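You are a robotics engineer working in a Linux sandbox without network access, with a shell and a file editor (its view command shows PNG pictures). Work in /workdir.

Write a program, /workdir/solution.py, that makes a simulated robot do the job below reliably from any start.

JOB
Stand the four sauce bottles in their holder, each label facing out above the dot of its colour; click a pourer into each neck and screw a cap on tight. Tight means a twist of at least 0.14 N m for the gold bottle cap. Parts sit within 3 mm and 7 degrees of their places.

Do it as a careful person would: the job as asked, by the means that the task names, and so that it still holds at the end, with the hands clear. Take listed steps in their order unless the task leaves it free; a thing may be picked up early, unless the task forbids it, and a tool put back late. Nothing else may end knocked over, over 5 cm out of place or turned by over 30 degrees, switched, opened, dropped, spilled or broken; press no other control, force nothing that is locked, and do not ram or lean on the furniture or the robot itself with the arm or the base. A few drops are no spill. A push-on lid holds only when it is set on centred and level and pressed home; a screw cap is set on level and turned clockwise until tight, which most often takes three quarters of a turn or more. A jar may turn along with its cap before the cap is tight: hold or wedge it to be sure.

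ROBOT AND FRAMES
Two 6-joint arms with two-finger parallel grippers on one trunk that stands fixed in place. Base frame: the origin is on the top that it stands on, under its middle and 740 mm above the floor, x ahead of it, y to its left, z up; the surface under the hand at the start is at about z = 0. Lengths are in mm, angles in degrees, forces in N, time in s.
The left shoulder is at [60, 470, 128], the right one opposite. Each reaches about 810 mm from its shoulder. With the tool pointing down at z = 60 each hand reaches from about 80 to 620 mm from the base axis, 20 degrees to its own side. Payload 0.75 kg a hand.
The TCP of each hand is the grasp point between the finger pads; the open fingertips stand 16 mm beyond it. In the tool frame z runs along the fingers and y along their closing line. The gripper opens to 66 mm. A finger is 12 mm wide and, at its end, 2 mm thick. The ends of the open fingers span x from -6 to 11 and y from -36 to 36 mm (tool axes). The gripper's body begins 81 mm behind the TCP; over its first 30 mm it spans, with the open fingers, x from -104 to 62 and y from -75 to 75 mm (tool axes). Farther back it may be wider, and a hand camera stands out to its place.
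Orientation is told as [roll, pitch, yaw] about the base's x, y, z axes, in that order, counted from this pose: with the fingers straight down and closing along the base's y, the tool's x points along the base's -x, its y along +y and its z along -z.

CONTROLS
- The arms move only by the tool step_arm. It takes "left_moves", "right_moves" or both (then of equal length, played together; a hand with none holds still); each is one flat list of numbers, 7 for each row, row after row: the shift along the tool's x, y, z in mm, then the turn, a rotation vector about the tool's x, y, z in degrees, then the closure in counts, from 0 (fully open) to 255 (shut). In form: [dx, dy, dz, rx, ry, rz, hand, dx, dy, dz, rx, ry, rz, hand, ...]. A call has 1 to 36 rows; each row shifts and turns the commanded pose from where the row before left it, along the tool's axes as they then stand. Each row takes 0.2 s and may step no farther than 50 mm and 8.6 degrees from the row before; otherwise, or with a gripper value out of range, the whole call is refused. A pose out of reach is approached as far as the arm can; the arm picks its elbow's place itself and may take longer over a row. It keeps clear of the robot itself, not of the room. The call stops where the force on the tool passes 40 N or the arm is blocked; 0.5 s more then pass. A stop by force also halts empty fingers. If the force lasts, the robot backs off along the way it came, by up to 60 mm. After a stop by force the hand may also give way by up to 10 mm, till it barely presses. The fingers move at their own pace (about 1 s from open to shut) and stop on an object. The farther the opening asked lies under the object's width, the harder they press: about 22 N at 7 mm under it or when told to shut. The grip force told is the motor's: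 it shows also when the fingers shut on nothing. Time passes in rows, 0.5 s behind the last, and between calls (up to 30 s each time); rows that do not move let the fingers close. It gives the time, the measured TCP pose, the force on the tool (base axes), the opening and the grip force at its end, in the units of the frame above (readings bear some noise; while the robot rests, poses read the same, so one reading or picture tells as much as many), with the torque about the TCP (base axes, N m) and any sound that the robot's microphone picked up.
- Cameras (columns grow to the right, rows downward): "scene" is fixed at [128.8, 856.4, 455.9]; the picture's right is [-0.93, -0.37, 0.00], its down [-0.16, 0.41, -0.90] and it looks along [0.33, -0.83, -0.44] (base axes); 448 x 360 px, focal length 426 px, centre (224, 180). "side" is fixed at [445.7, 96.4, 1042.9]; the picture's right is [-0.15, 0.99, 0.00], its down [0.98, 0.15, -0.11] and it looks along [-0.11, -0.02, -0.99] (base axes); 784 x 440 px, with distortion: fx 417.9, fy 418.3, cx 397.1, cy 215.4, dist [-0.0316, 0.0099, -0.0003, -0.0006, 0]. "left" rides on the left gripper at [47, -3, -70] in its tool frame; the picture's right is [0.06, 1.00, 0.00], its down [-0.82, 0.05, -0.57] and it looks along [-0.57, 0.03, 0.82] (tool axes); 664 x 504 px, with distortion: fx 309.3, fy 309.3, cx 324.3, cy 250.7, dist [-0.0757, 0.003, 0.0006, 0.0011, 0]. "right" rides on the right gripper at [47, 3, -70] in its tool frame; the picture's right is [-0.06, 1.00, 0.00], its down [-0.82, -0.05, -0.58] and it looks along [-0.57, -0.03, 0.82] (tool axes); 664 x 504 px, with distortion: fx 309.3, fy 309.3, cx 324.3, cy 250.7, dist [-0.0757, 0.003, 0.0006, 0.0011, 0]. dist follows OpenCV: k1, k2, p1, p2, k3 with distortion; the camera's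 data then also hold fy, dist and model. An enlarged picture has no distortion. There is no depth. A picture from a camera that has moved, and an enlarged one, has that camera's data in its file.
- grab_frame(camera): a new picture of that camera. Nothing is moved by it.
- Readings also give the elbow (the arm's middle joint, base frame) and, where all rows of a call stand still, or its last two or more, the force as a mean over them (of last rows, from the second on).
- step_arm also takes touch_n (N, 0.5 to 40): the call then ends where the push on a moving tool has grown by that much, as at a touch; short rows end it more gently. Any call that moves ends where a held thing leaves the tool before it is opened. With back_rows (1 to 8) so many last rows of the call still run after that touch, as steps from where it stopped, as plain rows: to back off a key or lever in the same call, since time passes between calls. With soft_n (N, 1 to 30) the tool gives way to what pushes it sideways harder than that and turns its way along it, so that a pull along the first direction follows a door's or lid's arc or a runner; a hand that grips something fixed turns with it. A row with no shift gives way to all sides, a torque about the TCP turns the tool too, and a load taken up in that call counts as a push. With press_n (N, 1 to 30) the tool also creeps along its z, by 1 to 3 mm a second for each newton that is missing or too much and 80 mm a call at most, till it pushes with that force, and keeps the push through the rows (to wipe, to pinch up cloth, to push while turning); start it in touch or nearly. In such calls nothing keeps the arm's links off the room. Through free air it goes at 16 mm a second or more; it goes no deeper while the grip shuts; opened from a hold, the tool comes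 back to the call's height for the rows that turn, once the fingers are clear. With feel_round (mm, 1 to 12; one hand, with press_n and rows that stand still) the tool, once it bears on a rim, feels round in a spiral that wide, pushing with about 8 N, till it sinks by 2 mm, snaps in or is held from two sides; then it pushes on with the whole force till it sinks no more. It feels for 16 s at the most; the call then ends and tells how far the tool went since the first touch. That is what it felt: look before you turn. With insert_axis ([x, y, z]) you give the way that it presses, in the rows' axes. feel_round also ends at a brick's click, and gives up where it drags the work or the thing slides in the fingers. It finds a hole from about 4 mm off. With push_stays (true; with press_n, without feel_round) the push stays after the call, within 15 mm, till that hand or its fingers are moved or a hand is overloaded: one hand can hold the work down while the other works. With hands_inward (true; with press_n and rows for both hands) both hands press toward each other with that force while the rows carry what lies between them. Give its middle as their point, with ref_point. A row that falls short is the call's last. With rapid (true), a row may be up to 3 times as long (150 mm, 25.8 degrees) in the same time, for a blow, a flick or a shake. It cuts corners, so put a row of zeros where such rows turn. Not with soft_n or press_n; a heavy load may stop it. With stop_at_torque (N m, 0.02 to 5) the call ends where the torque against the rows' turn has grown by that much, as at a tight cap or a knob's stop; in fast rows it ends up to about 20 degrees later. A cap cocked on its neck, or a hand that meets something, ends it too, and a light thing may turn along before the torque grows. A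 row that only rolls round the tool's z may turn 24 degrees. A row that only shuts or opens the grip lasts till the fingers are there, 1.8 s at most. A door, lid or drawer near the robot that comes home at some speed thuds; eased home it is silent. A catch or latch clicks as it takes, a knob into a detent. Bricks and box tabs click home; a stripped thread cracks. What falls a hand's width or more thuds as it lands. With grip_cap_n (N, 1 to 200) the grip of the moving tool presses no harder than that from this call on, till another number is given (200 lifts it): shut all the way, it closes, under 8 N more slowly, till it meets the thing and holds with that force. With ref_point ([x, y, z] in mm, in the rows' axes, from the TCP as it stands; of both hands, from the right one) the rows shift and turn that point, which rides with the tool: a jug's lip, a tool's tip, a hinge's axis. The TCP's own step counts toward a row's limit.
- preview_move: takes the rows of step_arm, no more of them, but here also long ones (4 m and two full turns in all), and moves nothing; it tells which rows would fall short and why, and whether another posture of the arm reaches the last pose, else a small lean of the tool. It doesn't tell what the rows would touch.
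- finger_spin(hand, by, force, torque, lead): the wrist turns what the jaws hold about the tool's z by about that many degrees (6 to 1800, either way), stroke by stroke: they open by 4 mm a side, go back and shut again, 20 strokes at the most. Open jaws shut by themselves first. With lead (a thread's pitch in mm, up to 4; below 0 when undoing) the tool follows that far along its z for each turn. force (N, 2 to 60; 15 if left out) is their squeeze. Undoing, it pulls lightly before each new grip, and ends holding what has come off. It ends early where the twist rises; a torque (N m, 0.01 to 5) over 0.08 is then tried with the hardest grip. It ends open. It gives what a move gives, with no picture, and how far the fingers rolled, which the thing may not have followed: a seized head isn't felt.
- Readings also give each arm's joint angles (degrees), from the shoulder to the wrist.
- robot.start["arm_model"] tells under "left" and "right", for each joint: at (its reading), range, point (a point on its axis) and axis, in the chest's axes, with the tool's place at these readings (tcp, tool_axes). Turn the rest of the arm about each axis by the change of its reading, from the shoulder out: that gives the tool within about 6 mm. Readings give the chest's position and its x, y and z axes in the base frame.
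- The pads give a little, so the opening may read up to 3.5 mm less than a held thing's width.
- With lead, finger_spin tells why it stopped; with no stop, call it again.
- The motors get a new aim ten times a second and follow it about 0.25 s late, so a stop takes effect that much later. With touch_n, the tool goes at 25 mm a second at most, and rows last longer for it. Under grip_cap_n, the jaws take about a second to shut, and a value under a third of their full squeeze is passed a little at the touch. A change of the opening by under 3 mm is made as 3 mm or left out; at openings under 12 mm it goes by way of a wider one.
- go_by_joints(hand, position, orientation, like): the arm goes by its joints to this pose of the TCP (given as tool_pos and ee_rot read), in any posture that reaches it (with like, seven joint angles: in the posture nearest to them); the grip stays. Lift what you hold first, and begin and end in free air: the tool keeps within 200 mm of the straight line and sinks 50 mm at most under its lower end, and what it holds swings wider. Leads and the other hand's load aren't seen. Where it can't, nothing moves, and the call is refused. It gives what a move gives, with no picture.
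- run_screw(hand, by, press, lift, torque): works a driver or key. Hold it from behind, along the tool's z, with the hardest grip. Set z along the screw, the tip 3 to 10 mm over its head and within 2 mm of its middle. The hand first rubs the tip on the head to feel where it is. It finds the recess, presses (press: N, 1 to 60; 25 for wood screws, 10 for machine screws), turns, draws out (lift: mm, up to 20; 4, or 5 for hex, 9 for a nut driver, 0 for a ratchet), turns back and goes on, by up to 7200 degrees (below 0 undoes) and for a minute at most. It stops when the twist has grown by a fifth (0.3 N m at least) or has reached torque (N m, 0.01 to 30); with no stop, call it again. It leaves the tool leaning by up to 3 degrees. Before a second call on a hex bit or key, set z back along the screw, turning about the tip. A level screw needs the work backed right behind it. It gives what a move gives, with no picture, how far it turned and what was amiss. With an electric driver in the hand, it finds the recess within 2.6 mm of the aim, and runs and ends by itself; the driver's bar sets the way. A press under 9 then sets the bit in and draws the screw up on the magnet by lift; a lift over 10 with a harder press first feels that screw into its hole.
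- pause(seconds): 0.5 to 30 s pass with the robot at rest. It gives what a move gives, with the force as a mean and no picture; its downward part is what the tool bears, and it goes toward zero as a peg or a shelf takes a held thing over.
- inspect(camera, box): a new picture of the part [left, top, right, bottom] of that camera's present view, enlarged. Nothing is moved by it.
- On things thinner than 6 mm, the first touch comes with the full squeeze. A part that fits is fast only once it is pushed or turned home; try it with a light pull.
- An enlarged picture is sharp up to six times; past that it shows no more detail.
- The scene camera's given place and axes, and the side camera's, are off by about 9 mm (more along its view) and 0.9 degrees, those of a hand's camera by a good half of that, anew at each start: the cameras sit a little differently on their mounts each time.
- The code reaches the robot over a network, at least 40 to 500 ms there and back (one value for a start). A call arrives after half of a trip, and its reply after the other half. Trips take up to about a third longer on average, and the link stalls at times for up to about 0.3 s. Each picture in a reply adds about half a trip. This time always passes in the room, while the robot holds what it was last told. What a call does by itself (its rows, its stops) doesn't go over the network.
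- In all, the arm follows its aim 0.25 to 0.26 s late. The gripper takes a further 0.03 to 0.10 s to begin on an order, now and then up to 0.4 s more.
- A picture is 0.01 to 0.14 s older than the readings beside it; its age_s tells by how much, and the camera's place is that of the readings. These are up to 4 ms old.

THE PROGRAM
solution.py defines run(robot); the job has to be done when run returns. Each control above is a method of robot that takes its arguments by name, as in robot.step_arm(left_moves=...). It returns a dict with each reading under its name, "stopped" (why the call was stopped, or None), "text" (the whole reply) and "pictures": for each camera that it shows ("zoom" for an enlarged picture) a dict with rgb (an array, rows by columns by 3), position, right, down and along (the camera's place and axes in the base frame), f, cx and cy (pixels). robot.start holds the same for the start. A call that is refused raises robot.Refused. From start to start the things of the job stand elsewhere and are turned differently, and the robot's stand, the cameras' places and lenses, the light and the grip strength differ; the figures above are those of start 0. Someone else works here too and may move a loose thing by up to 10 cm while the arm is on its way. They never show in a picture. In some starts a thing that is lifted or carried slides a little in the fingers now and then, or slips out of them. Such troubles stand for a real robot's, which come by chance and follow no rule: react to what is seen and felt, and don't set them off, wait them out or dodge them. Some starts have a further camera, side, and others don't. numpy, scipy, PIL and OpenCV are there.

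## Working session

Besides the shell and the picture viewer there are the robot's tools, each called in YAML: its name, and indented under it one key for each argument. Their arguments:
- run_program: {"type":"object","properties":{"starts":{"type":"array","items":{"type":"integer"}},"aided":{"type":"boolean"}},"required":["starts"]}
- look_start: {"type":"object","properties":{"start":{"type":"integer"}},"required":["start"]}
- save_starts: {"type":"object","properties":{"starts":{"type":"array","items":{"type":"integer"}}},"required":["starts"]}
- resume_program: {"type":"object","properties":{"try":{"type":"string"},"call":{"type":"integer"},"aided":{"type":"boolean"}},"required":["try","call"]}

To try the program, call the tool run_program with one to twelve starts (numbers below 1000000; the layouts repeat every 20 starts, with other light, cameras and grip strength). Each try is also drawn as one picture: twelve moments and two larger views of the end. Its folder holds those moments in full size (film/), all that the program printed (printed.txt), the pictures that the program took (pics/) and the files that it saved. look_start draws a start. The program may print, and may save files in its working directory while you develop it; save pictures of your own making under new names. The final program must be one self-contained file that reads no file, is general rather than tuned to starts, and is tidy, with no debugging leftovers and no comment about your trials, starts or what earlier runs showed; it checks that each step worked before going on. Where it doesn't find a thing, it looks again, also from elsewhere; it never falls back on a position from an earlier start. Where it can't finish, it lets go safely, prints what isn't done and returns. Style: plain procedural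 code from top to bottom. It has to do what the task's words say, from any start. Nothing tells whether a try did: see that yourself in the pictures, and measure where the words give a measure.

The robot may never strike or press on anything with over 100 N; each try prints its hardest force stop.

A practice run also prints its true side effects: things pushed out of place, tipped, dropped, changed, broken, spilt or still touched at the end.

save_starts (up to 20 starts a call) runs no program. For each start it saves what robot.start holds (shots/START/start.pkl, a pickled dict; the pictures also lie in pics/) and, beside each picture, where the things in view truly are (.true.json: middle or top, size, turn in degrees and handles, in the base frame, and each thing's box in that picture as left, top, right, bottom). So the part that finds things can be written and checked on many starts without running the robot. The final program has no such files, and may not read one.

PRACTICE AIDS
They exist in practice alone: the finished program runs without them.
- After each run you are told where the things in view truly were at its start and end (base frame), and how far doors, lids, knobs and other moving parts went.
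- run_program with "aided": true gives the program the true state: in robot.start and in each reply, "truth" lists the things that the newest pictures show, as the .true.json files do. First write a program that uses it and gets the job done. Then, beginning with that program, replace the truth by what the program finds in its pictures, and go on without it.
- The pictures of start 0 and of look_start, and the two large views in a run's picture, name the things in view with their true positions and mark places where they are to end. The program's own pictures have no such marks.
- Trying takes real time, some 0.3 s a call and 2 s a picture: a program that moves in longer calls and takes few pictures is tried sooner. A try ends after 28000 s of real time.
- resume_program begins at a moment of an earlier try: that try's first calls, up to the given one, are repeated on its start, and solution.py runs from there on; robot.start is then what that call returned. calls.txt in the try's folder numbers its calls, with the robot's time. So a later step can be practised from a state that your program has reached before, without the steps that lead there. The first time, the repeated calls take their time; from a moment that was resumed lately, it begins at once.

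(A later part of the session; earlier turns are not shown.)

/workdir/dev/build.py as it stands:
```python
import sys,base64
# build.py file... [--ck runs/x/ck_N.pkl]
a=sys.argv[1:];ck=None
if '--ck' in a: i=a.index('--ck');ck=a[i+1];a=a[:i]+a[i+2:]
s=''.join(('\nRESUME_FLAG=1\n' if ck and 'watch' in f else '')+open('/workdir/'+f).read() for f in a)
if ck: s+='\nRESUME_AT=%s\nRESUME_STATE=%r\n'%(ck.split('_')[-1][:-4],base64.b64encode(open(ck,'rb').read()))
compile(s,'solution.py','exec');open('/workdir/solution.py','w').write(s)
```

run_program:
  starts: [9,10,11,12,14,15,18,19,24,26,36,37]
  aided: true

```text
start 9: the program ran to its end; ended at 1260 s after 617 calls; force stops 0; side effects: none; picture: runs/018_start9/film.png
truly, at the start (base frame, mm): oak bottle holder middle [363.0, 92.0, 16.0], turned -178.0 degrees; chocolate sauce bottle middle [464.0, -81.0, 52.0], turned -111.0 degrees; raspberry sauce bottle middle [307.0, 229.0, 52.0], turned -2.0 degrees; lemon sauce bottle middle [327.0, -41.0, 52.0], turned -138.0 degrees; blueberry sauce bottle middle [578.0, 361.0, 52.0], turned 180.0 degrees; white pourer middle [439.0, 320.0, 12.0], turned 42.0 degrees; white pourer middle [247.0, 365.0, 12.0], turned 27.0 degrees; white pourer middle [459.0, 188.0, 12.0], turned -54.0 degrees; white pourer middle [473.0, 384.0, 12.0], turned -5.0 degrees; gold bottle cap middle [448.0, -278.0, 16.0], turned -41.0 degrees; gold bottle cap middle [497.0, -150.0, 16.0], turned 88.0 degrees; gold bottle cap middle [321.0, -271.0, 16.0], turned -73.0 degrees; gold bottle cap middle [355.0, -122.0, 16.0], turned 46.0 degrees; bottling leaflet middle [652.0, 69.0, 133.0], turned -91.0 degrees
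truly, at the end (base frame, mm): oak bottle holder middle [347.0, 108.0, 16.0], turned -169.0 degrees; chocolate sauce bottle middle [456.0, 129.0, 62.0], turned -171.0 degrees; raspberry sauce bottle middle [384.0, 115.0, 62.0], turned -171.0 degrees; lemon sauce bottle middle [311.0, 101.0, 62.0], turned -171.0 degrees; blueberry sauce bottle middle [238.0, 87.0, 62.0], turned -171.0 degrees; white pourer middle [384.0, 115.0, 117.0], turned 145.0 degrees; white pourer middle [456.0, 129.0, 117.0], turned 153.0 degrees; white pourer middle [238.0, 87.0, 117.0], turned 133.0 degrees; white pourer middle [311.0, 101.0, 117.0], turned 120.0 degrees; gold bottle cap middle [238.0, 87.0, 116.0], turned -158.0 degrees; gold bottle cap middle [384.0, 115.0, 116.0], turned 8.0 degrees; gold bottle cap middle [311.0, 101.0, 116.0], turned -179.0 degrees; gold bottle cap middle [456.0, 129.0, 116.0], turned -76.0 degrees
Done: four bottles stand in the holder, with pourers clicked in and caps tight.
troubles: ['the left arm was stopped: stopped in row 7 (left hand): the held thing left the tool; the commanded pose is now the measured one', 'the left arm was stopped: stopped in row 8 (left hand): the held thing left the tool; the commanded pose is now the measured one']

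start 10: the program ran to its end; ended at 1343 s after 555 calls; force stops 0; side effects: none; picture: runs/018_start10/film.png
truly, at the start (base frame, mm): oak bottle holder middle [251.0, 210.0, 16.0], turned 166.0 degrees; chocolate sauce bottle middle [407.0, -104.0, 52.0], turned 89.0 degrees; raspberry sauce bottle middle [509.0, 151.0, 52.0], turned 31.0 degrees; lemon sauce bottle middle [161.0, 80.0, 52.0], turned 2.0 degrees; blueberry sauce bottle middle [269.0, 434.0, 52.0], turned -41.0 degrees; white pourer middle [486.0, 303.0, 12.0], turned -139.0 degrees; white pourer middle [286.0, -90.0, 12.0], turned 166.0 degrees; white pourer middle [474.0, 356.0, 12.0], turned -5.0 degrees; white pourer middle [336.0, 416.0, 12.0], turned -91.0 degrees; gold bottle cap middle [523.0, -3.0, 16.0], turned -49.0 degrees; gold bottle cap middle [350.0, -331.0, 16.0], turned 103.0 degrees; gold bottle cap middle [485.0, 69.0, 16.0], turned 38.0 degrees; gold bottle cap middle [314.0, -256.0, 16.0], turned -110.0 degrees; bottling leaflet middle [666.0, 7.0, 133.0], turned -90.0 degrees
truly, at the end (base frame, mm): oak bottle holder middle [251.0, 210.0, 16.0], turned 166.0 degrees; chocolate sauce bottle middle [359.0, 184.0, 62.0], turned 163.0 degrees; raspberry sauce bottle middle [287.0, 202.0, 62.0], turned 165.0 degrees; lemon sauce bottle middle [215.0, 219.0, 62.0], turned 165.0 degrees; blueberry sauce bottle middle [142.0, 237.0, 62.0], turned 166.0 degrees; white pourer middle [215.0, 219.0, 117.0], turned -22.0 degrees; white pourer middle [142.0, 237.0, 117.0], turned -26.0 degrees; white pourer middle [287.0, 202.0, 117.0], turned 150.0 degrees; white pourer middle [359.0, 184.0, 117.0], turned 38.0 degrees; gold bottle cap middle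 [287.0, 202.0, 116.0], turned 165.0 degrees; gold bottle cap middle [142.0, 237.0, 116.0], turned -32.0 degrees; gold bottle cap middle [359.0, 184.0, 116.0], turned 155.0 degrees; gold bottle cap middle [215.0, 219.0, 116.0], turned 128.0 degrees
Done: four bottles stand in the holder, with pourers clicked in and caps tight.
troubles: ['a pourer is not where it was']

start 11: the program ran to its end; ended at 1259 s after 580 calls; force stops 0; side effects: none; picture: runs/018_start11/film.png
truly, at the start (base frame, mm): oak bottle holder middle [294.0, -69.0, 16.0], turned 170.0 degrees; chocolate sauce bottle middle [335.0, -446.0, 52.0], turned 150.0 degrees; raspberry sauce bottle middle [388.0, 160.0, 52.0], turned 156.0 degrees; lemon sauce bottle middle [440.0, -225.0, 52.0], turned -129.0 degrees; blueberry sauce bottle middle [402.0, 247.0, 52.0], turned 32.0 degrees; white pourer middle [450.0, 183.0, 12.0], turned -87.0 degrees; white pourer middle [612.0, 249.0, 12.0], turned 4.0 degrees; white pourer middle [162.0, 340.0, 12.0], turned 73.0 degrees; white pourer middle [284.0, 159.0, 12.0], turned 148.0 degrees; gold bottle cap middle [144.0, -248.0, 16.0], turned -26.0 degrees; gold bottle cap middle [267.0, -299.0, 16.0], turned 154.0 degrees; gold bottle cap middle [326.0, -168.0, 16.0], turned 171.0 degrees; gold bottle cap middle [248.0, -235.0, 16.0], turned 23.0 degrees; bottling leaflet middle [594.0, -49.0, 133.0], turned -86.0 degrees
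truly, at the end (base frame, mm): oak bottle holder middle [293.0, -70.0, 16.0], turned 170.0 degrees; chocolate sauce bottle middle [403.0, -89.0, 62.0], turned 168.0 degrees; raspberry sauce bottle middle [330.0, -76.0, 62.0], turned 168.0 degrees; lemon sauce bottle middle [257.0, -63.0, 62.0], turned 168.0 degrees; blueberry sauce bottle middle [184.0, -50.0, 62.0], turned 171.0 degrees; white pourer middle [330.0, -76.0, 117.0], turned 169.0 degrees; white pourer middle [185.0, -50.0, 122.0], turned 96.0 degrees; white pourer middle [257.0, -63.0, 117.0], turned -4.0 degrees; white pourer middle [403.0, -89.0, 117.0], turned 25.0 degrees; gold bottle cap middle [257.0, -63.0, 116.0], turned 91.0 degrees; gold bottle cap middle [403.0, -89.0, 116.0], turned -75.0 degrees; gold bottle cap middle [326.0, -168.0, 16.0], turned 171.0 degrees; gold bottle cap middle [330.0, -76.0, 116.0], turned -153.0 degrees
Not done: the pourer at the blue dot, the cap at the blue dot - last trouble: a cap is not where it was
troubles: ['a pourer is not where it was', 'a pourer is not where it was', 'a pourer is not where it was', 'a cap is not where it was']

start 12: the program ran to its end; ended at 1193 s after 543 calls; force stops 0; side effects: none; picture: runs/018_start12/film.png
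truly, at the start (base frame, mm): oak bottle holder middle [387.0, -9.0, 16.0], turned 96.0 degrees; chocolate sauce bottle middle [265.0, -244.0, 52.0], turned -6.0 degrees; raspberry sauce bottle middle [219.0, 188.0, 52.0], turned -63.0 degrees; lemon sauce bottle middle [313.0, -415.0, 52.0], turned 126.0 degrees; blueberry sauce bottle middle [352.0, 352.0, 52.0], turned -122.0 degrees; white pourer middle [270.0, -28.0, 12.0], turned -160.0 degrees; white pourer middle [216.0, 114.0, 12.0], turned 178.0 degrees; white pourer middle [523.0, 231.0, 12.0], turned -127.0 degrees; white pourer middle [366.0, 202.0, 12.0], turned 30.0 degrees; gold bottle cap middle [110.0, -61.0, 16.0], turned 46.0 degrees; gold bottle cap middle [261.0, -151.0, 16.0], turned 31.0 degrees; gold bottle cap middle [336.0, -303.0, 16.0], turned -150.0 degrees; gold bottle cap middle [177.0, -147.0, 16.0], turned 11.0 degrees; bottling leaflet middle [593.0, -105.0, 133.0], turned -92.0 degrees
truly, at the end (base frame, mm): oak bottle holder middle [351.0, -6.0, 16.0], turned 92.0 degrees; chocolate sauce bottle middle [356.0, -117.0, 62.0], turned 90.0 degrees; raspberry sauce bottle middle [353.0, -43.0, 62.0], turned 90.0 degrees; lemon sauce bottle middle [350.0, 31.0, 62.0], turned 91.0 degrees; blueberry sauce bottle middle [348.0, 105.0, 62.0], turned 91.0 degrees; white pourer middle [356.0, -117.0, 117.0], turned 47.0 degrees; white pourer middle [350.0, 31.0, 117.0], turned -17.0 degrees; white pourer middle [353.0, -43.0, 117.0], turned -8.0 degrees; white pourer middle [348.0, 105.0, 117.0], turned -160.0 degrees; gold bottle cap middle [350.0, 31.0, 116.0], turned 150.0 degrees; gold bottle cap middle [348.0, 105.0, 116.0], turned -101.0 degrees; gold bottle cap middle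 [356.0, -117.0, 116.0], turned 27.0 degrees; gold bottle cap middle [353.0, -43.0, 116.0], turned 147.0 degrees
Done: four bottles stand in the holder, with pourers clicked in and caps tight.
troubles: ['a pourer is not where it was']

start 14: the program ran to its end; ended at 1506 s after 590 calls; force stops 0; side effects: none; picture: runs/018_start14/film.png
truly, at the start (base frame, mm): oak bottle holder middle [230.0, 187.0, 16.0], turned 3.0 degrees; chocolate sauce bottle middle [298.0, 35.0, 52.0], turned 6.0 degrees; raspberry sauce bottle middle [150.0, 320.0, 52.0], turned -72.0 degrees; lemon sauce bottle middle [365.0, -39.0, 52.0], turned -35.0 degrees; blueberry sauce bottle middle [483.0, 417.0, 52.0], turned 152.0 degrees; white pourer middle [311.0, 398.0, 12.0], turned 176.0 degrees; white pourer middle [410.0, 418.0, 12.0], turned 81.0 degrees; white pourer middle [236.0, 315.0, 12.0], turned -72.0 degrees; white pourer middle [362.0, 399.0, 12.0], turned 81.0 degrees; gold bottle cap middle [206.0, -69.0, 16.0], turned -66.0 degrees; gold bottle cap middle [178.0, -269.0, 16.0], turned 8.0 degrees; gold bottle cap middle [381.0, -134.0, 16.0], turned 125.0 degrees; gold bottle cap middle [316.0, -333.0, 16.0], turned 0.0 degrees; bottling leaflet middle [555.0, 66.0, 133.0], turned -89.0 degrees
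truly, at the end (base frame, mm): oak bottle holder middle [266.0, 202.0, 16.0], turned -9.0 degrees; chocolate sauce bottle middle [157.0, 218.0, 62.0], turned -10.0 degrees; raspberry sauce bottle middle [230.0, 207.0, 62.0], turned -12.0 degrees; lemon sauce bottle middle [303.0, 196.0, 62.0], turned -11.0 degrees; blueberry sauce bottle middle [376.0, 185.0, 62.0], turned -11.0 degrees; white pourer middle [157.0, 218.0, 117.0], turned -79.0 degrees; white pourer middle [376.0, 185.0, 117.0], turned -147.0 degrees; white pourer middle [230.0, 207.0, 117.0], turned -16.0 degrees; white pourer middle [303.0, 196.0, 117.0], turned -173.0 degrees; gold bottle cap middle [157.0, 218.0, 116.0], turned 102.0 degrees; gold bottle cap middle [303.0, 196.0, 116.0], turned -148.0 degrees; gold bottle cap middle [230.0, 207.0, 116.0], turned -63.0 degrees; gold bottle cap middle [376.0, 185.0, 116.0], turned -116.0 degrees
solution.py:693: RuntimeWarning: invalid value encountered in cast
  corners = np.vstack([pixels + rim for rim in product((-5, 5), repeat=2)]).astype('i4')
Done: four bottles stand in the holder, with pourers clicked in and caps tight.
troubles: ['a bottle has been turned', 'a pourer is not where it was', 'a cap is not where it was']

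start 15: the program ran to its end; ended at 616 s after 294 calls; force stops 0; side effects: none; picture: runs/018_start15/film.png
truly, at the start (base frame, mm): oak bottle holder middle [427.0, -33.0, 16.0], turned -87.0 degrees; chocolate sauce bottle middle [181.0, -164.0, 52.0], turned 91.0 degrees; raspberry sauce bottle middle [353.0, 313.0, 52.0], turned -74.0 degrees; lemon sauce bottle middle [220.0, 0.0, 52.0], turned 51.0 degrees; blueberry sauce bottle middle [282.0, 170.0, 52.0], turned 42.0 degrees; white pourer middle [590.0, 399.0, 12.0], turned -83.0 degrees; white pourer middle [455.0, 275.0, 12.0], turned 167.0 degrees; white pourer middle [296.0, 63.0, 12.0], turned 115.0 degrees; white pourer middle [540.0, 278.0, 12.0], turned 90.0 degrees; gold bottle cap middle [507.0, -4.0, 16.0], turned 97.0 degrees; gold bottle cap middle [517.0, -314.0, 16.0], turned 10.0 degrees; gold bottle cap middle [280.0, -323.0, 16.0], turned -119.0 degrees; gold bottle cap middle [335.0, -188.0, 16.0], turned 166.0 degrees; bottling leaflet middle [645.0, 12.0, 133.0], turned -91.0 degrees
truly, at the end (base frame, mm): oak bottle holder middle [372.0, -9.0, 16.0], turned -82.0 degrees; chocolate sauce bottle middle [181.0, -164.0, 52.0], turned 91.0 degrees; raspberry sauce bottle middle [367.0, 29.0, 63.0], turned -83.0 degrees; lemon sauce bottle middle [373.0, -26.0, 65.0], turned -82.0 degrees; blueberry sauce bottle middle [282.0, 170.0, 52.0], turned 42.0 degrees; white pourer middle [590.0, 399.0, 12.0], turned -83.0 degrees; white pourer middle [366.0, 30.0, 117.0], turned -59.0 degrees; white pourer middle [296.0, 63.0, 12.0], turned 115.0 degrees; white pourer middle [540.0, 278.0, 12.0], turned 90.0 degrees; gold bottle cap middle [366.0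, 30.0, 117.0], turned -114.0 degrees; gold bottle cap middle [517.0, -314.0, 16.0], turned 10.0 degrees; gold bottle cap middle [280.0, -323.0, 16.0], turned -119.0 degrees; gold bottle cap middle [335.0, -188.0, 16.0], turned 166.0 degrees
Not done: the bottle at the brown dot, the pourer at the brown dot, the cap at the brown dot, the bottle at the yellow dot, the pourer at the yellow dot, the cap at the yellow dot, the bottle at the blue dot, the pourer at the blue dot, the cap at the blue dot - last trouble: a bottle is not where it was
troubles: ['a bottle is not where it was', 'a bottle is not where it was', 'a bottle is not where it was']

start 18: the program ran to its end; ended at 1196 s after 563 calls; force stops 0; side effects: none; picture: runs/018_start18/film.png
truly, at the start (base frame, mm): oak bottle holder middle [361.0, 199.0, 16.0], turned -84.0 degrees; chocolate sauce bottle middle [353.0, -279.0, 52.0], turned -123.0 degrees; raspberry sauce bottle middle [480.0, 151.0, 52.0], turned -83.0 degrees; lemon sauce bottle middle [481.0, -273.0, 52.0], turned -114.0 degrees; blueberry sauce bottle middle [470.0, 338.0, 52.0], turned 28.0 degrees; white pourer middle [259.0, 166.0, 12.0], turned -166.0 degrees; white pourer middle [85.0, 181.0, 12.0], turned -41.0 degrees; white pourer middle [273.0, 393.0, 12.0], turned 122.0 degrees; white pourer middle [448.0, 252.0, 12.0], turned 46.0 degrees; gold bottle cap middle [411.0, -35.0, 16.0], turned -55.0 degrees; gold bottle cap middle [406.0, -122.0, 16.0], turned 146.0 degrees; gold bottle cap middle [468.0, 63.0, 16.0], turned 38.0 degrees; gold bottle cap middle [173.0, 19.0, 16.0], turned -35.0 degrees; bottling leaflet middle [656.0, 21.0, 133.0], turned -90.0 degrees
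truly, at the end (base frame, mm): oak bottle holder middle [361.0, 199.0, 16.0], turned -84.0 degrees; chocolate sauce bottle middle [350.0, 309.0, 62.0], turned -87.0 degrees; raspberry sauce bottle middle [357.0, 235.0, 62.0], turned -87.0 degrees; lemon sauce bottle middle [365.0, 162.0, 62.0], turned -86.0 degrees; blueberry sauce bottle middle [372.0, 88.0, 62.0], turned -87.0 degrees; white pourer middle [357.0, 235.0, 117.0], turned 73.0 degrees; white pourer middle [372.0, 88.0, 117.0], turned 68.0 degrees; white pourer middle [350.0, 309.0, 117.0], turned -96.0 degrees; white pourer middle [365.0, 162.0, 117.0], turned -169.0 degrees; gold bottle cap middle [365.0, 162.0, 116.0], turned 131.0 degrees; gold bottle cap middle [372.0, 88.0, 116.0], turned 0.0 degrees; gold bottle cap middle [350.0, 309.0, 116.0], turned -147.0 degrees; gold bottle cap middle [357.0, 235.0, 116.0], turned -154.0 degrees
Done: four bottles stand in the holder, with pourers clicked in and caps tight.
troubles: ['a cap is not where it was']

start 19: the program ran to its end; ended at 1102 s after 470 calls; force stops 0; side effects: none; picture: runs/018_start19/film.png
truly, at the start (base frame, mm): oak bottle holder middle [375.0, 169.0, 16.0], turned 92.0 degrees; chocolate sauce bottle middle [313.0, -83.0, 52.0], turned 72.0 degrees; raspberry sauce bottle middle [484.0, 469.0, 52.0], turned -94.0 degrees; lemon sauce bottle middle [478.0, 108.0, 52.0], turned 95.0 degrees; blueberry sauce bottle middle [352.0, 420.0, 52.0], turned -108.0 degrees; white pourer middle [215.0, 300.0, 12.0], turned -158.0 degrees; white pourer middle [234.0, 424.0, 12.0], turned -36.0 degrees; white pourer middle [262.0, 136.0, 12.0], turned -63.0 degrees; white pourer middle [264.0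, 529.0, 12.0], turned 102.0 degrees; gold bottle cap middle [228.0, -24.0, 16.0], turned 44.0 degrees; gold bottle cap middle [334.0, -204.0, 16.0], turned -49.0 degrees; gold bottle cap middle [537.0, -136.0, 16.0], turned 77.0 degrees; gold bottle cap middle [467.0, -125.0, 16.0], turned 44.0 degrees; bottling leaflet middle [640.0, 138.0, 133.0], turned -94.0 degrees
truly, at the end (base frame, mm): oak bottle holder middle [375.0, 169.0, 16.0], turned 92.0 degrees; chocolate sauce bottle middle [380.0, 58.0, 62.0], turned 92.0 degrees; raspberry sauce bottle middle [377.0, 133.0, 62.0], turned 90.0 degrees; lemon sauce bottle middle [374.0, 206.0, 62.0], turned 89.0 degrees; blueberry sauce bottle middle [371.0, 280.0, 62.0], turned 90.0 degrees; white pourer middle [374.0, 206.0, 117.0], turned 5.0 degrees; white pourer middle [380.0, 58.0, 117.0], turned 89.0 degrees; white pourer middle [371.0, 280.0, 117.0], turned -161.0 degrees; white pourer middle [377.0, 132.0, 117.0], turned -161.0 degrees; gold bottle cap middle [380.0, 58.0, 116.0], turned -134.0 degrees; gold bottle cap middle [374.0, 206.0, 116.0], turned 158.0 degrees; gold bottle cap middle [371.0, 280.0, 116.0], turned -112.0 degrees; gold bottle cap middle [377.0, 132.0, 116.0], turned -54.0 degrees
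Done: four bottles stand in the holder, with pourers clicked in and caps tight.
troubles: []

start 24: the program ran to its end; ended at 1322 s after 579 calls; force stops 0; side effects: none; picture: runs/018_start24/film.png
truly, at the start (base frame, mm): oak bottle holder middle [261.0, 9.0, 16.0], turned 128.0 degrees; chocolate sauce bottle middle [432.0, -107.0, 52.0], turned -103.0 degrees; raspberry sauce bottle middle [344.0, 215.0, 52.0], turned -67.0 degrees; lemon sauce bottle middle [280.0, -362.0, 52.0], turned -157.0 degrees; blueberry sauce bottle middle [101.0, 203.0, 52.0], turned -154.0 degrees; white pourer middle [432.0, 69.0, 12.0], turned -162.0 degrees; white pourer middle [435.0, 283.0, 12.0], turned -8.0 degrees; white pourer middle [241.0, 236.0, 12.0], turned 75.0 degrees; white pourer middle [403.0, 350.0, 12.0], turned 171.0 degrees; gold bottle cap middle [206.0, -192.0, 16.0], turned 16.0 degrees; gold bottle cap middle [300.0, -209.0, 16.0], turned -3.0 degrees; gold bottle cap middle [389.0, -230.0, 16.0], turned 104.0 degrees; gold bottle cap middle [91.0, -320.0, 16.0], turned -74.0 degrees
truly, at the end (base frame, mm): oak bottle holder middle [261.0, 9.0, 16.0], turned 128.0 degrees; chocolate sauce bottle middle [329.0, -79.0, 62.0], turned 125.0 degrees; raspberry sauce bottle middle [284.0, -20.0, 62.0], turned 127.0 degrees; lemon sauce bottle middle [238.0, 38.0, 62.0], turned 127.0 degrees; blueberry sauce bottle middle [193.0, 97.0, 62.0], turned 126.0 degrees; white pourer middle [329.0, -79.0, 117.0], turned -38.0 degrees; white pourer middle [420.0, -58.0, 13.0], turned 89.0 degrees; white pourer middle [238.0, 38.0, 117.0], turned -145.0 degrees; white pourer middle [193.0, 97.0, 117.0], turned -50.0 degrees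; gold bottle cap middle [329.0, -79.0, 116.0], turned 156.0 degrees; gold bottle cap middle [238.0, 38.0, 116.0], turned 76.0 degrees; gold bottle cap middle [193.0, 97.0, 116.0], turned -166.0 degrees; gold bottle cap middle [91.0, -320.0, 16.0], turned -74.0 degrees
Not done: the pourer at the red dot, the cap at the red dot - last trouble: a pourer is not where it was
troubles: ['a pourer is not where it was', 'a pourer is not where it was', 'a pourer is not where it was']

start 26: the program ran to its end; ended at 1245 s after 589 calls; force stops 0; side effects: none; picture: runs/018_start26/film.png
truly, at the start (base frame, mm): oak bottle holder middle [245.0, -190.0, 16.0], turned 3.0 degrees; chocolate sauce bottle middle [467.0, -282.0, 52.0], turned -11.0 degrees; raspberry sauce bottle middle [306.0, 96.0, 52.0], turned 28.0 degrees; lemon sauce bottle middle [259.0, -308.0, 52.0], turned -24.0 degrees; blueberry sauce bottle middle [391.0, 245.0, 52.0], turned -150.0 degrees; white pourer middle [139.0, 205.0, 12.0], turned -20.0 degrees; white pourer middle [303.0, 406.0, 12.0], turned -76.0 degrees; white pourer middle [175.0, 139.0, 12.0], turned 3.0 degrees; white pourer middle [537.0, 345.0, 12.0], turned -80.0 degrees; gold bottle cap middle [233.0, 48.0, 16.0], turned -17.0 degrees; gold bottle cap middle [341.0, -70.0, 16.0], turned 93.0 degrees; gold bottle cap middle [202.0, -50.0, 16.0], turned 94.0 degrees; gold bottle cap middle [410.0, -17.0, 16.0], turned -41.0 degrees; bottling leaflet middle [584.0, 14.0, 133.0], turned -96.0 degrees
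truly, at the end (base frame, mm): oak bottle holder middle [265.0, -190.0, 16.0], turned 9.0 degrees; chocolate sauce bottle middle [156.0, -208.0, 62.0], turned 7.0 degrees; raspberry sauce bottle middle [229.0, -196.0, 62.0], turned 7.0 degrees; lemon sauce bottle middle [302.0, -184.0, 62.0], turned 7.0 degrees; blueberry sauce bottle middle [375.0, -172.0, 62.0], turned 7.0 degrees; white pourer middle [229.0, -196.0, 117.0], turned 108.0 degrees; white pourer middle [302.0, -184.0, 117.0], turned 27.0 degrees; white pourer middle [156.0, -208.0, 117.0], turned 150.0 degrees; white pourer middle [375.0, -172.0, 117.0], turned 16.0 degrees; gold bottle cap middle [375.0, -172.0, 116.0], turned 110.0 degrees; gold bottle cap middle [156.0, -208.0, 116.0], turned -119.0 degrees; gold bottle cap middle [229.0, -196.0, 116.0], turned -125.0 degrees; gold bottle cap middle [302.0, -184.0, 116.0], turned 103.0 degrees
Done: four bottles stand in the holder, with pourers clicked in and caps tight.
troubles: ['a pourer is not where it was']

start 36: the program ran to its end; ended at 1168 s after 470 calls; force stops 0; side effects: none; picture: runs/018_start36/film.png
truly, at the start (base frame, mm): oak bottle holder middle [222.0, -17.0, 16.0], turned -4.0 degrees; chocolate sauce bottle middle [441.0, -401.0, 52.0], turned -54.0 degrees; raspberry sauce bottle middle [259.0, 97.0, 52.0], turned -77.0 degrees; lemon sauce bottle middle [168.0, -303.0, 52.0], turned 66.0 degrees; blueberry sauce bottle middle [97.0, 257.0, 52.0], turned 26.0 degrees; white pourer middle [228.0, 170.0, 12.0], turned -41.0 degrees; white pourer middle [375.0, 254.0, 12.0], turned 107.0 degrees; white pourer middle [300.0, 249.0, 12.0], turned 162.0 degrees; white pourer middle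 [132.0, 126.0, 12.0], turned -75.0 degrees; gold bottle cap middle [316.0, -295.0, 16.0], turned -141.0 degrees; gold bottle cap middle [211.0, -207.0, 16.0], turned 93.0 degrees; gold bottle cap middle [353.0, -382.0, 16.0], turned 31.0 degrees; gold bottle cap middle [126.0, -171.0, 16.0], turned -134.0 degrees; bottling leaflet middle [537.0, -8.0, 133.0], turned -88.0 degrees
truly, at the end (base frame, mm): oak bottle holder middle [281.0, -6.0, 16.0], turned -34.0 degrees; chocolate sauce bottle middle [441.0, -401.0, 52.0], turned -54.0 degrees; raspberry sauce bottle middle [250.0, 15.0, 62.0], turned -35.0 degrees; lemon sauce bottle middle [312.0, -26.0, 62.0], turned -36.0 degrees; blueberry sauce bottle middle [191.0, 245.0, 22.0], turned 107.0 degrees; white pourer middle [228.0, 170.0, 12.0], turned -41.0 degrees; white pourer middle [375.0, 254.0, 12.0], turned 107.0 degrees; white pourer middle [250.0, 15.0, 117.0], turned -52.0 degrees; white pourer middle [312.0, -26.0, 117.0], turned -112.0 degrees; gold bottle cap middle [250.0, 15.0, 116.0], turned 56.0 degrees; gold bottle cap middle [312.0, -26.0, 116.0], turned -108.0 degrees; gold bottle cap middle [353.0, -382.0, 16.0], turned 31.0 degrees; gold bottle cap middle [126.0, -171.0, 16.0], turned -134.0 degrees
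Not done: the bottle at the brown dot, the pourer at the brown dot, the cap at the brown dot, the bottle at the blue dot, the pourer at the blue dot, the cap at the blue dot - last trouble: a pourer is not where it was
troubles: ['the left arm was stopped: stopped in row 9 (left hand): the held thing left the tool; the commanded pose is now the measured one', 'a bottle is not where it was', 'a bottle is not where it was', 'a pourer is not where it was']

start 37: the program ran to its end; ended at 1176 s after 547 calls; force stops 0; side effects: none; picture: runs/018_start37/film.png
truly, at the start (base frame, mm): oak bottle holder middle [389.0, 32.0, 16.0], turned 146.0 degrees; chocolate sauce bottle middle [576.0, -173.0, 52.0], turned -112.0 degrees; raspberry sauce bottle middle [438.0, 367.0, 52.0], turned -59.0 degrees; lemon sauce bottle middle [384.0, -149.0, 52.0], turned -20.0 degrees; blueberry sauce bottle middle [524.0, 421.0, 52.0], turned 109.0 degrees; white pourer middle [212.0, 368.0, 12.0], turned -2.0 degrees; white pourer middle [249.0, 187.0, 12.0], turned 69.0 degrees; white pourer middle [437.0, 188.0, 12.0], turned 11.0 degrees; white pourer middle [266.0, 314.0, 12.0], turned -148.0 degrees; gold bottle cap middle [481.0, -132.0, 16.0], turned -155.0 degrees; gold bottle cap middle [523.0, -263.0, 16.0], turned -70.0 degrees; gold bottle cap middle [469.0, -206.0, 16.0], turned -98.0 degrees; gold bottle cap middle [161.0, -70.0, 16.0], turned -161.0 degrees; bottling leaflet middle [658.0, 118.0, 133.0], turned -91.0 degrees
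truly, at the end (base frame, mm): oak bottle holder middle [341.0, -10.0, 16.0], turned 133.0 degrees; chocolate sauce bottle middle [416.0, -92.0, 62.0], turned 131.0 degrees; raspberry sauce bottle middle [366.0, -37.0, 62.0], turned 132.0 degrees; lemon sauce bottle middle [316.0, 17.0, 62.0], turned 132.0 degrees; blueberry sauce bottle middle [265.0, 71.0, 62.0], turned 131.0 degrees; white pourer middle [316.0, 17.0, 117.0], turned 128.0 degrees; white pourer middle [416.0, -92.0, 117.0], turned -18.0 degrees; white pourer middle [366.0, -37.0, 117.0], turned -76.0 degrees; white pourer middle [265.0, 71.0, 117.0], turned 3.0 degrees; gold bottle cap middle [265.0, 71.0, 116.0], turned 32.0 degrees; gold bottle cap middle [366.0, -37.0, 116.0], turned 85.0 degrees; gold bottle cap middle [416.0, -92.0, 116.0], turned 61.0 degrees; gold bottle cap middle [316.0, 17.0, 116.0], turned -18.0 degrees
Done: four bottles stand in the holder, with pourers clicked in and caps tight.
troubles: []
```

```bash
cd /workdir; for s in 9 36; do echo "--- $s"; grep -n -B5 -A4 "step.*left the tool" runs/018_start$s/say.txt | cut -c1-250 | head -42; done; echo --- 15;  grep -B16 -A3 -m1 TROUBLE runs/018_start15/say.txt | cut -c1-260
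```

```text
--- 9
31-99 PICK bottle left [582.1  359.74  -0.  ] lean 0 cost 4
32-101   locate bottle [582.74 358.71  -0.  ] 0.85 err [ 2.7 -1.6 -0. ] tilt 0 dyaw 1
33-103   locate bottle [582.63 358.56  -0.5 ] 0.86 err [ 2.6 -1.8 -0.5] tilt 0 dyaw -0
34-105   trim [-0.25 -0.95 -1.59] 1
35-106   closed 42.30 32.70
36:107   step {} roll 82 foot [583.72 361.43  76.38] tq 0.01 w 0.00 stopped in row 7 (left hand): the held thing left the tool; the commanded pose is now the measured one
37-107 TROUBLE the left arm was stopped: stopped in row 7 (left hand): the held thing left the tool; the commanded pose is now the measured one 0.86 [60 0.71]
38-107 == done [0 1 0 0] clock 197.40
39-107   let go at [583.72 361.43  76.38] [8.40 -1.60 3.90]
40-134 stock p(0,0) s(60,470) s(60,-470) h(349,107) l(558,68) b(386,113) b(578,363) b(329,-42) b(464,-83) p(477,383) p(251,366) p(443,319) p(461,186) c(448,-281) c(497,-152) c(356,-124) c(321,-271)
41-134 PICK bottle left [578.04 363.13   0.  ] lean 0 cost 4
42-137   locate bottle [578.37 362.35  -0.  ] 0.87 err [ 2.3 -2.  -0. ] tilt 0 dyaw 0
43-139   locate bottle [578.65 362.33  -0.35] 0.88 err [ 2.6 -2.  -0.3] tilt 0 dyaw -0
44-140   trim [ 0.17 -0.24  0.29] 0
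45-141   closed 42.30 33.50
46:142   step {} roll -9 foot [579.12 362.19 111.87] tq 0.02 w 0.00 stopped in row 8 (left hand): the held thing left the tool; the commanded pose is now the measured one
47-142 TROUBLE the left arm was stopped: stopped in row 8 (left hand): the held thing left the tool; the commanded pose is now the measured one 0.88 [59 0.69]
48-142 == done [0 1 0 0] clock 256.50
49-142   let go at [579.12 362.19 111.87] [11.90 -1.30 6.40]
50-169 stock p(0,0) s(60,470) s(60,-470) h(349,107) l(558,68) b(386,114) b(328,-42) b(592,373) b(464,-83) p(477,383) p(443,319) p(251,367) p(461,186) c(448,-281) c(497,-153) c(356,-124) c(321,-272)
--- 36
46-132   locate bottle [103.71 256.21  -0.  ] 0.89 err [ 1.1  1.1 -0. ] tilt 0 dyaw -0
47-134   locate bottle [103.79 256.35  -0.3 ] 0.96 err [ 1.2  1.2 -0.3] tilt 0 dyaw -0
48-140   trim [-0.56  1.62  0.89] 5
49-141   closed 42.60 32.70
50-141 SET DOWN [240. -70.   0.]
51:142   step {} roll -94 foot [104.93 256.72 144.46] tq 0.04 w 0.00 stopped in row 9 (left hand): the held thing left the tool; the commanded pose is now the measured one
52-142 TROUBLE the left arm was stopped: stopped in row 9 (left hand): the held thing left the tool; the commanded pose is now the measured one 0.96 [69 0.84]
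53-142 == done [0 1 1 0] clock 350.80
54-142   let go at [104.93 256.72 144.46] [-1.50 0.70 -1.30]
55-195 stock p(0,0) s(60,470) s(60,-470) h(288,-5) l(447,-13) b(319,-25) b(257,16) b(444,-404) b(314,599) p(307,247) p(138,125) p(234,169) p(381,252) c(357,-385) c(320,-297) c(217,-209) c(131,-172)
--- 15
100   locate bottle [370.09  30.36  11.18] 0.95 err [ 0.7 -0.1  1.2] tilt 0 dyaw 1
102 label [370.21  30.23  11.18] [ 0.83  0.    0.   -0.6 ] [1.22 0.15] err [ 0.9 -0.2  1.2] tilt 0 dyaw 1
102 == done [0 1 0 0] clock 229.10
102 PICK bottle right [224.02   2.17   0.  ] lean 0 cost 4
105   locate bottle [224.19   1.34   0.  ] 0.88 err [-0.2 -1.1  0. ] tilt 0 dyaw 0
107   locate bottle [223.52   1.13   2.78] 0.92 err [-0.8 -1.3  2.8] tilt 0 dyaw 0
108   trim [0.07 0.62 1.53] 0
109   closed 42.70 21.00
112   in hand [ 6.38  0.13 63.59] lean 0.9 0.52 w 42.70 at [306.51 -53.16 147.53] err [0.2 2.4 2.5] tilt 1 dyaw 1
112   locate holder [376.02  -7.22  -0.55] [79 0.29] err [-0.3 -0.7 -0.6] tilt 0 dyaw 1
116   in hand [ 6.98  0.15 63.52] lean 0.4 0.48 w 42.70 at [381.95 -44.48  41.7 ] err [-0.4  3.1  2.7] tilt 1 dyaw -0
116   trim [-0.28  0.7   1.75] 0
118   in hand [12.63  0.06 65.74] lean 2.4 0.37 w 42.70 at [379.5  -26.67  25.  ] err [-0.9 10.9  3. ] tilt 14 dyaw 1
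119   step {'press_n': 14, 'feel_round': 4} roll 136 foot [378.02 -14.18   9.88] tq -0.03 w 42.70 the right tool went since the first touch: [-1.8, 11.1, -15.1] | stopped in row 10 (right hand): it sank and bears again, or is held from two sides; the commanded
120   in hand [12.63  0.06 65.74] lean 3.4 0.13 w 42.70 at [378.02 -14.18   9.88] err [-0.3 10.4 -0.1] tilt 37 dyaw 2
120   let go at [378.02 -14.18   9.88] None
124 TROUBLE a bottle is not where it was None None
124 == done [0 1 0 0] clock 278.80
150 stock p(0,0) s(60,470) s(60,-470) h(376,-7) l(552,14) b(370,30) b(381,-44) b(284,171) b(187,-163) p(457,278) p(299,64) p(541,281) p(590,402) c(511,0) c(522,-312) c(341,-186) c(287,-322)
150 PICK bottle right [381.47 -43.51  10.  ] lean 0 cost 4
```

```bash
cd /workdir && for s in 11 24; do echo "--- $s"; grep -B9 -A1 TROUBLE runs/018_start$s/say.txt | grep -v "trim\|== done" | cut -c1-290 | head -32; done; for s in 10 12 14 18 26; do echo "--- $s"; grep -B2 TROUBLE runs/018_start$s/say.txt | cut -c1-230; done
```

```text
--- 11
314   closed 12.10 33.00
317   in hand [ 2.96  0.09 28.7 ] lean 0.9 0.43 w 12.10 at [175.03 -72.08 149.25] err [1.1 1.4 2.2] tilt 2
317   locate bottle [187.04 -54.18  10.95] 0.96 err [0.1 1.3 0.9] tilt 0 dyaw -0
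320   in hand [10.62  1.39 37.33] lean 0.2 0.52 w 12.10 at [191.87 -47.01 111.56] err [ 7.   7.4 -6.4] tilt 1
322   step {'press_n': 20, 'feel_round': 3} roll -160 foot [185.23 -50.49 104.2 ] tq 0.07 w 12.00 the right tool went since the first touch: [-1.0, 0.0, -3.3]
323   step {'press_n': 28, 'feel_round': 3} roll -161 foot [185.12 -49.49 103.63] tq -0.08 w 12.00 the right tool went since the first touch: [0.3, 0.3, -0.5]
323   let go at [185.12 -49.49 103.63] [1.30 10.80 19.90]
326 TROUBLE a pourer is not where it was 0.39 [24 0.43]
353 stock p(0,0) s(60,470) s(60,-470) h(297,-74) l(501,-61) b(334,-82) b(187,-55) b(261,-69) b(406,-96) p(185,-50) p(406,-96) p(260,-68) p(334,-83) c(268,-305) c(251,-239) c(328,-173) c(146,-253)
353 PICK pourer right [184.99 -50.4  103.94] lean 0 cost 24
355 TROUBLE a pourer is not where it was 0.39 [18 0.32]
381 stock p(0,0) s(60,470) s(60,-470) h(297,-74) l(501,-61) b(334,-82) b(187,-55) b(261,-69) b(406,-96) p(185,-51) p(406,-96) p(261,-69) p(334,-83) c(268,-305) c(251,-239) c(146,-253) c(328,-173)
381 PICK pourer right [185.47 -50.62 103.94] lean 0 cost 24
383 TROUBLE a pourer is not where it was 0.48 [21 0.38]
409 stock p(0,0) s(60,470) s(60,-470) h(297,-74) l(501,-61) b(334,-82) b(187,-55) b(261,-69) b(406,-96) p(185,-51) p(406,-96) p(260,-69) p(334,-83) c(268,-305) c(251,-238) c(328,-172) c(146,-253)
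409 PICK cap right [ 145.6  -253.06   -0.  ] lean 0 cost 3
411   locate cap [ 146.46 -251.62   -0.  ] 0.91 err [-0.4  0.8 -0. ] tilt 0
413 TROUBLE a cap is not where it was None None
--- 24
238   locate bottle [237.55  41.7   10.62] 0.93 err [-1.5 -0.4  0.6] tilt 0 dyaw 1
241   in hand [ 4.54 -0.25 28.88] lean 0.0 0.52 w 12.20 at [237.98  40.95 119.83] err [-1.  -1.2  2.8] tilt 1
246   step {'press_n': 20, 'feel_round': 3} roll -160 foot [237.62  39.89 107.4 ] tq 0.02 w 12.20 the left tool went since the first touch: [-0.1, 0.0, -1.4] | heard: snap | stopped in row 10 (left hand): it sank and bears again, or is held from two sides; the commanded pose is now the mea
246   let go at [237.62  39.89 107.4 ] [-2.50 4.90 -3.90]
249   locate pourer [237.66  41.62 105.72] 0.98 err [-1.4 -0.5  0.7] tilt 0
249 PICK pourer left [400.71 355.15   0.  ] lean 0 cost 2
252   locate pourer [400.19 355.19   0.  ] 1.00 err [-3.8  2.1  0. ] tilt 0
254 TROUBLE a pourer is not where it was None None
--
340   locate pourer [433.48 288.3    0.  ] 1.00 err [-2.5  2.2  0. ] tilt 0
342   locate pourer [433.17 287.96   0.16] 1.00 err [-2.8  1.9  0.2] tilt 0
344   closed 12.20 22.60
344 SET DOWN [420. -55.   0.]
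347   in hand [-5.62 -0.01 27.16] lean 0.4 0.53 w 12.20 at [418.88 -52.86  35.72] err [-0.1  2.   1.7] tilt 1
348   let go at [417.96 -56.15   1.06] [0.40 2.30 8.30]
351 PICK pourer right [417.96 -56.15   0.  ] lean 0 cost 5
354 TROUBLE a pourer is not where it was 0.32 [11 0.20]
381 stock p(0,0) s(60,470) s(60,-470) h(263,12) l(507,23) b(239,41) b(285,-17) b(330,-74) b(192,100) p(239,41) p(330,-74) p(192,101) p(420,-57) c(392,-227) c(303,-207) c(210,-189) c(94,-319)
381 PICK pourer right [420.42 -57.1   -0.  ] lean 0 cost 5
383 TROUBLE a pourer is not where it was 0.35 [11 0.20]
--- 10
233 PICK pourer right [293.37 -91.47   0.  ] lean 0 cost 2
236   locate pourer [290.8  -90.57   0.  ] 1.00 err [-1.8  0.4  0. ] tilt 0
238 TROUBLE a pourer is not where it was None None
--- 12
280 PICK pourer right [239.33  19.06   0.  ] lean 0 cost 4
283   locate pourer [238.72  20.76  -0.  ] 1.00 err [ 0.3  0.  -0. ] tilt 0
285 TROUBLE a pourer is not where it was None None
--- 14
82 label [149.94 321.48  -0.  ] [ 0.  -0.6 -0.6 -0.6] [1.36 0.31] err [ 2.7 -1.2 -0. ] tilt 0 dyaw 27
82 PICK bottle left [149.94 321.48  -0.  ] lean 0 cost 4
84 TROUBLE a bottle has been turned 0.89 [73 0.86]
--
413   closed 31.40 32.00
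416   in hand [-0.07 -0.3  27.84] lean 0.5 0.74 w 31.20 at [290.51 223.18 149.15] err [-1.7  0.5  0.1] tilt 1
416 TROUBLE a pourer is not where it was 0.49 [34 0.61]
--
495 PICK cap right [ 316.11 -336.21    0.  ] lean 0 cost 2
499   locate cap [ 319.65 -337.22    0.  ] 0.90 err [ 6.4 -6.9  0. ] tilt 0
501 TROUBLE a cap is not where it was None None
--- 18
422 PICK cap left [270.16  -9.58   0.  ] lean 0 cost 3
425   locate cap [270.62 -10.25   0.  ] 0.94 err [ 3.7 -1.   0. ] tilt 0
427 TROUBLE a cap is not where it was None None
--- 26
201 PICK pourer left [173.73 141.66   0.  ] lean 0 cost 3
204   locate pourer [173.72 139.95   0.  ] 1.00 err [-0.9 -0.2  0. ] tilt 0
206 TROUBLE a pourer is not where it was None None
```

```bash
cd /workdir && ls && wc -l src/*.py && cat mk.sh && cat src/a_base.py
```

```text
dev
mk.sh
pics
runs
shots
solution.py
src
start0
view
  141 src/a_base.py
  295 src/b_pic.py
  359 src/c_move.py
   99 src/d1_fit.py
  152 src/d2_see.py
  174 src/e_plan.py
  464 src/f_job.py
 1684 total
#!/bin/bash
# mk.sh [plain|--ck file]
cd /workdir
if [ "$1" = plain ]; then python3 dev/build.py src/*.py; else python3 dev/build.py src/*.py dev/spy.py dev/watch.py "$@"; fi
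"""Stand four sauce bottles in their holder, click a pourer into each neck and screw a cap on.

Lengths are in mm and angles in radians. A pose is a position and a rotation matrix.
"""
from itertools import permutations, product
from types import SimpleNamespace as Record

import cv2
import numpy as np
from scipy.optimize import least_squares
from scipy.spatial.transform import Rotation

DEG = np.pi / 180
UP = np.array([0., 0., 1.])


class Trouble(Exception):
    """A step did not work out."""


class Lost(Trouble):
    """A thing is no longer where it was last seen."""


# ---------------------------------------------------------------- geometry

def about_z(angle):
    c, s = np.cos(angle), np.sin(angle)
    return np.array([[c, -s, 0], [s, c, 0], [0, 0, 1]])


def about_y(angle):
    c, s = np.cos(angle), np.sin(angle)
    return np.array([[c, 0, s], [0, 1, 0], [-s, 0, c]])


def turn(vector):
    return cv2.Rodrigues(np.array(vector, float))[0]


def turn_vector(R):
    return Rotation.from_matrix(R).as_rotvec()


def unit(vector):
    return vector / np.maximum(np.linalg.norm(vector, axis=-1, keepdims=True), 1e-9)


def swing(start, end):
    """The smallest rotation that takes one direction into another."""
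    axis = np.cross(start, end)
    return turn(unit(axis) * np.arctan2(np.linalg.norm(axis), start @ end))


def wrap(angle, period=2 * np.pi):
    return (angle + period / 2) % period - period / 2


def heading(angle):
    return np.array([np.cos(angle), np.sin(angle), 0.])


def bearing(vector):
    return np.arctan2(vector[1], vector[0])


def apart(a, b):
    """Distance seen from above."""
    return np.hypot(a[0] - b[0], a[1] - b[1])


def downward(yaw, lean=0.):
    """Tool axes: fingers down, camera side toward yaw, leaning about the closing line."""
    return about_z(yaw) @ about_y(lean) @ np.diag([1., -1., -1.])


# ---------------------------------------------------------------- arm model

UPPER_ARM = np.array([59.55, 0., 300.])
FOREARM = 300.
WRIST_TO_TCP = 199.8
STRAIGHT = np.arctan2(UPPER_ARM[0], UPPER_ARM[2])
JOINT_LOW = np.array([-74.5, -95, 31, -120, 20, -168]) * DEG
JOINT_HIGH = np.array([74.5, 66, 165, 120, 122, 168]) * DEG
READ_AXES = np.diag([-1., 1., -1.])


def forward(arm, q):
    """Tool pose for waist, shoulder, elbow, forearm roll, wrist pitch and wrist roll."""
    upper = about_z(q[0]) @ about_y(q[1])
    fore = upper @ about_y(q[2])
    R = fore @ about_z(q[3]) @ about_y(q[4]) @ about_z(q[5])
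    return arm.shoulder + upper @ UPPER_ARM + fore[:, 2] * FOREARM + R[:, 2] * WRIST_TO_TCP, R


def inverse(arm, p, R):
    """Joint angles for a tool pose; the elbow is straight where the pose is too far."""
    wrist = p - R[:, 2] * WRIST_TO_TCP - arm.shoulder
    upper = np.linalg.norm(UPPER_ARM)
    bend = np.arccos(np.clip((wrist @ wrist - upper ** 2 - FOREARM ** 2) / (2 * upper * FOREARM), -1, 1))
    lift = (np.arctan2(np.hypot(wrist[0], wrist[1]), wrist[2]) - STRAIGHT
            - np.arctan2(FOREARM * np.sin(bend), upper + FOREARM * np.cos(bend)))
    rest = (about_z(bearing(wrist)) @ about_y(lift + bend + STRAIGHT)).T @ R
    return np.array([bearing(wrist), lift, bend + STRAIGHT, np.arctan2(rest[1, 2], rest[0, 2]),
                     np.arccos(np.clip(rest[2, 2], -1, 1)), np.arctan2(rest[2, 1], -rest[2, 0])])


def tool_pose(arm, q=None):
    """The true pose of the tool, now or at the readings q."""
    p, R = forward(arm, (arm.q if q is None else q) + arm.joint_errors)
    return p + arm.foot_error, R


def joints_for(arm, p, R):
    """The readings at which the tool truly has this pose, or None if it is out of reach."""
    q = inverse(arm, p - arm.foot_error, R) - arm.joint_errors
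    return q if (q > JOINT_LOW).all() and (q < JOINT_HIGH).all() else None


def read_pose(reply, name):
    R = Rotation.from_euler('xyz', reply[name + '_ee_rot'], degrees=True).as_matrix() @ READ_AXES
    return np.array(reply[name + '_tool_pos'], float), R


def make_arm(robot, name, side):
    arm = Record(robot=robot, name=name, shoulder=np.array([60., 470. * side, 128.]), side=side,
                 joint_errors=np.zeros(6), foot_error=np.zeros(3), command=None, extra_lag=np.zeros((2, 6)),
                 opening=66., load=None, table=None, failed=[])
    take_readings(arm, robot.start)
    p, R = read_pose(robot.start, name)
    picture = robot.start['pictures'][name]
    arm.given_mount = R.T @ (picture['position'] - p), R.T @ camera_axes(picture)
    arm.mount = arm.given_mount
    return arm


def take_readings(arm, reply):
    arm.q = inverse(arm, *read_pose(reply, arm.name))
    arm.width = reply[arm.name + '_grip_width']
    return reply
```

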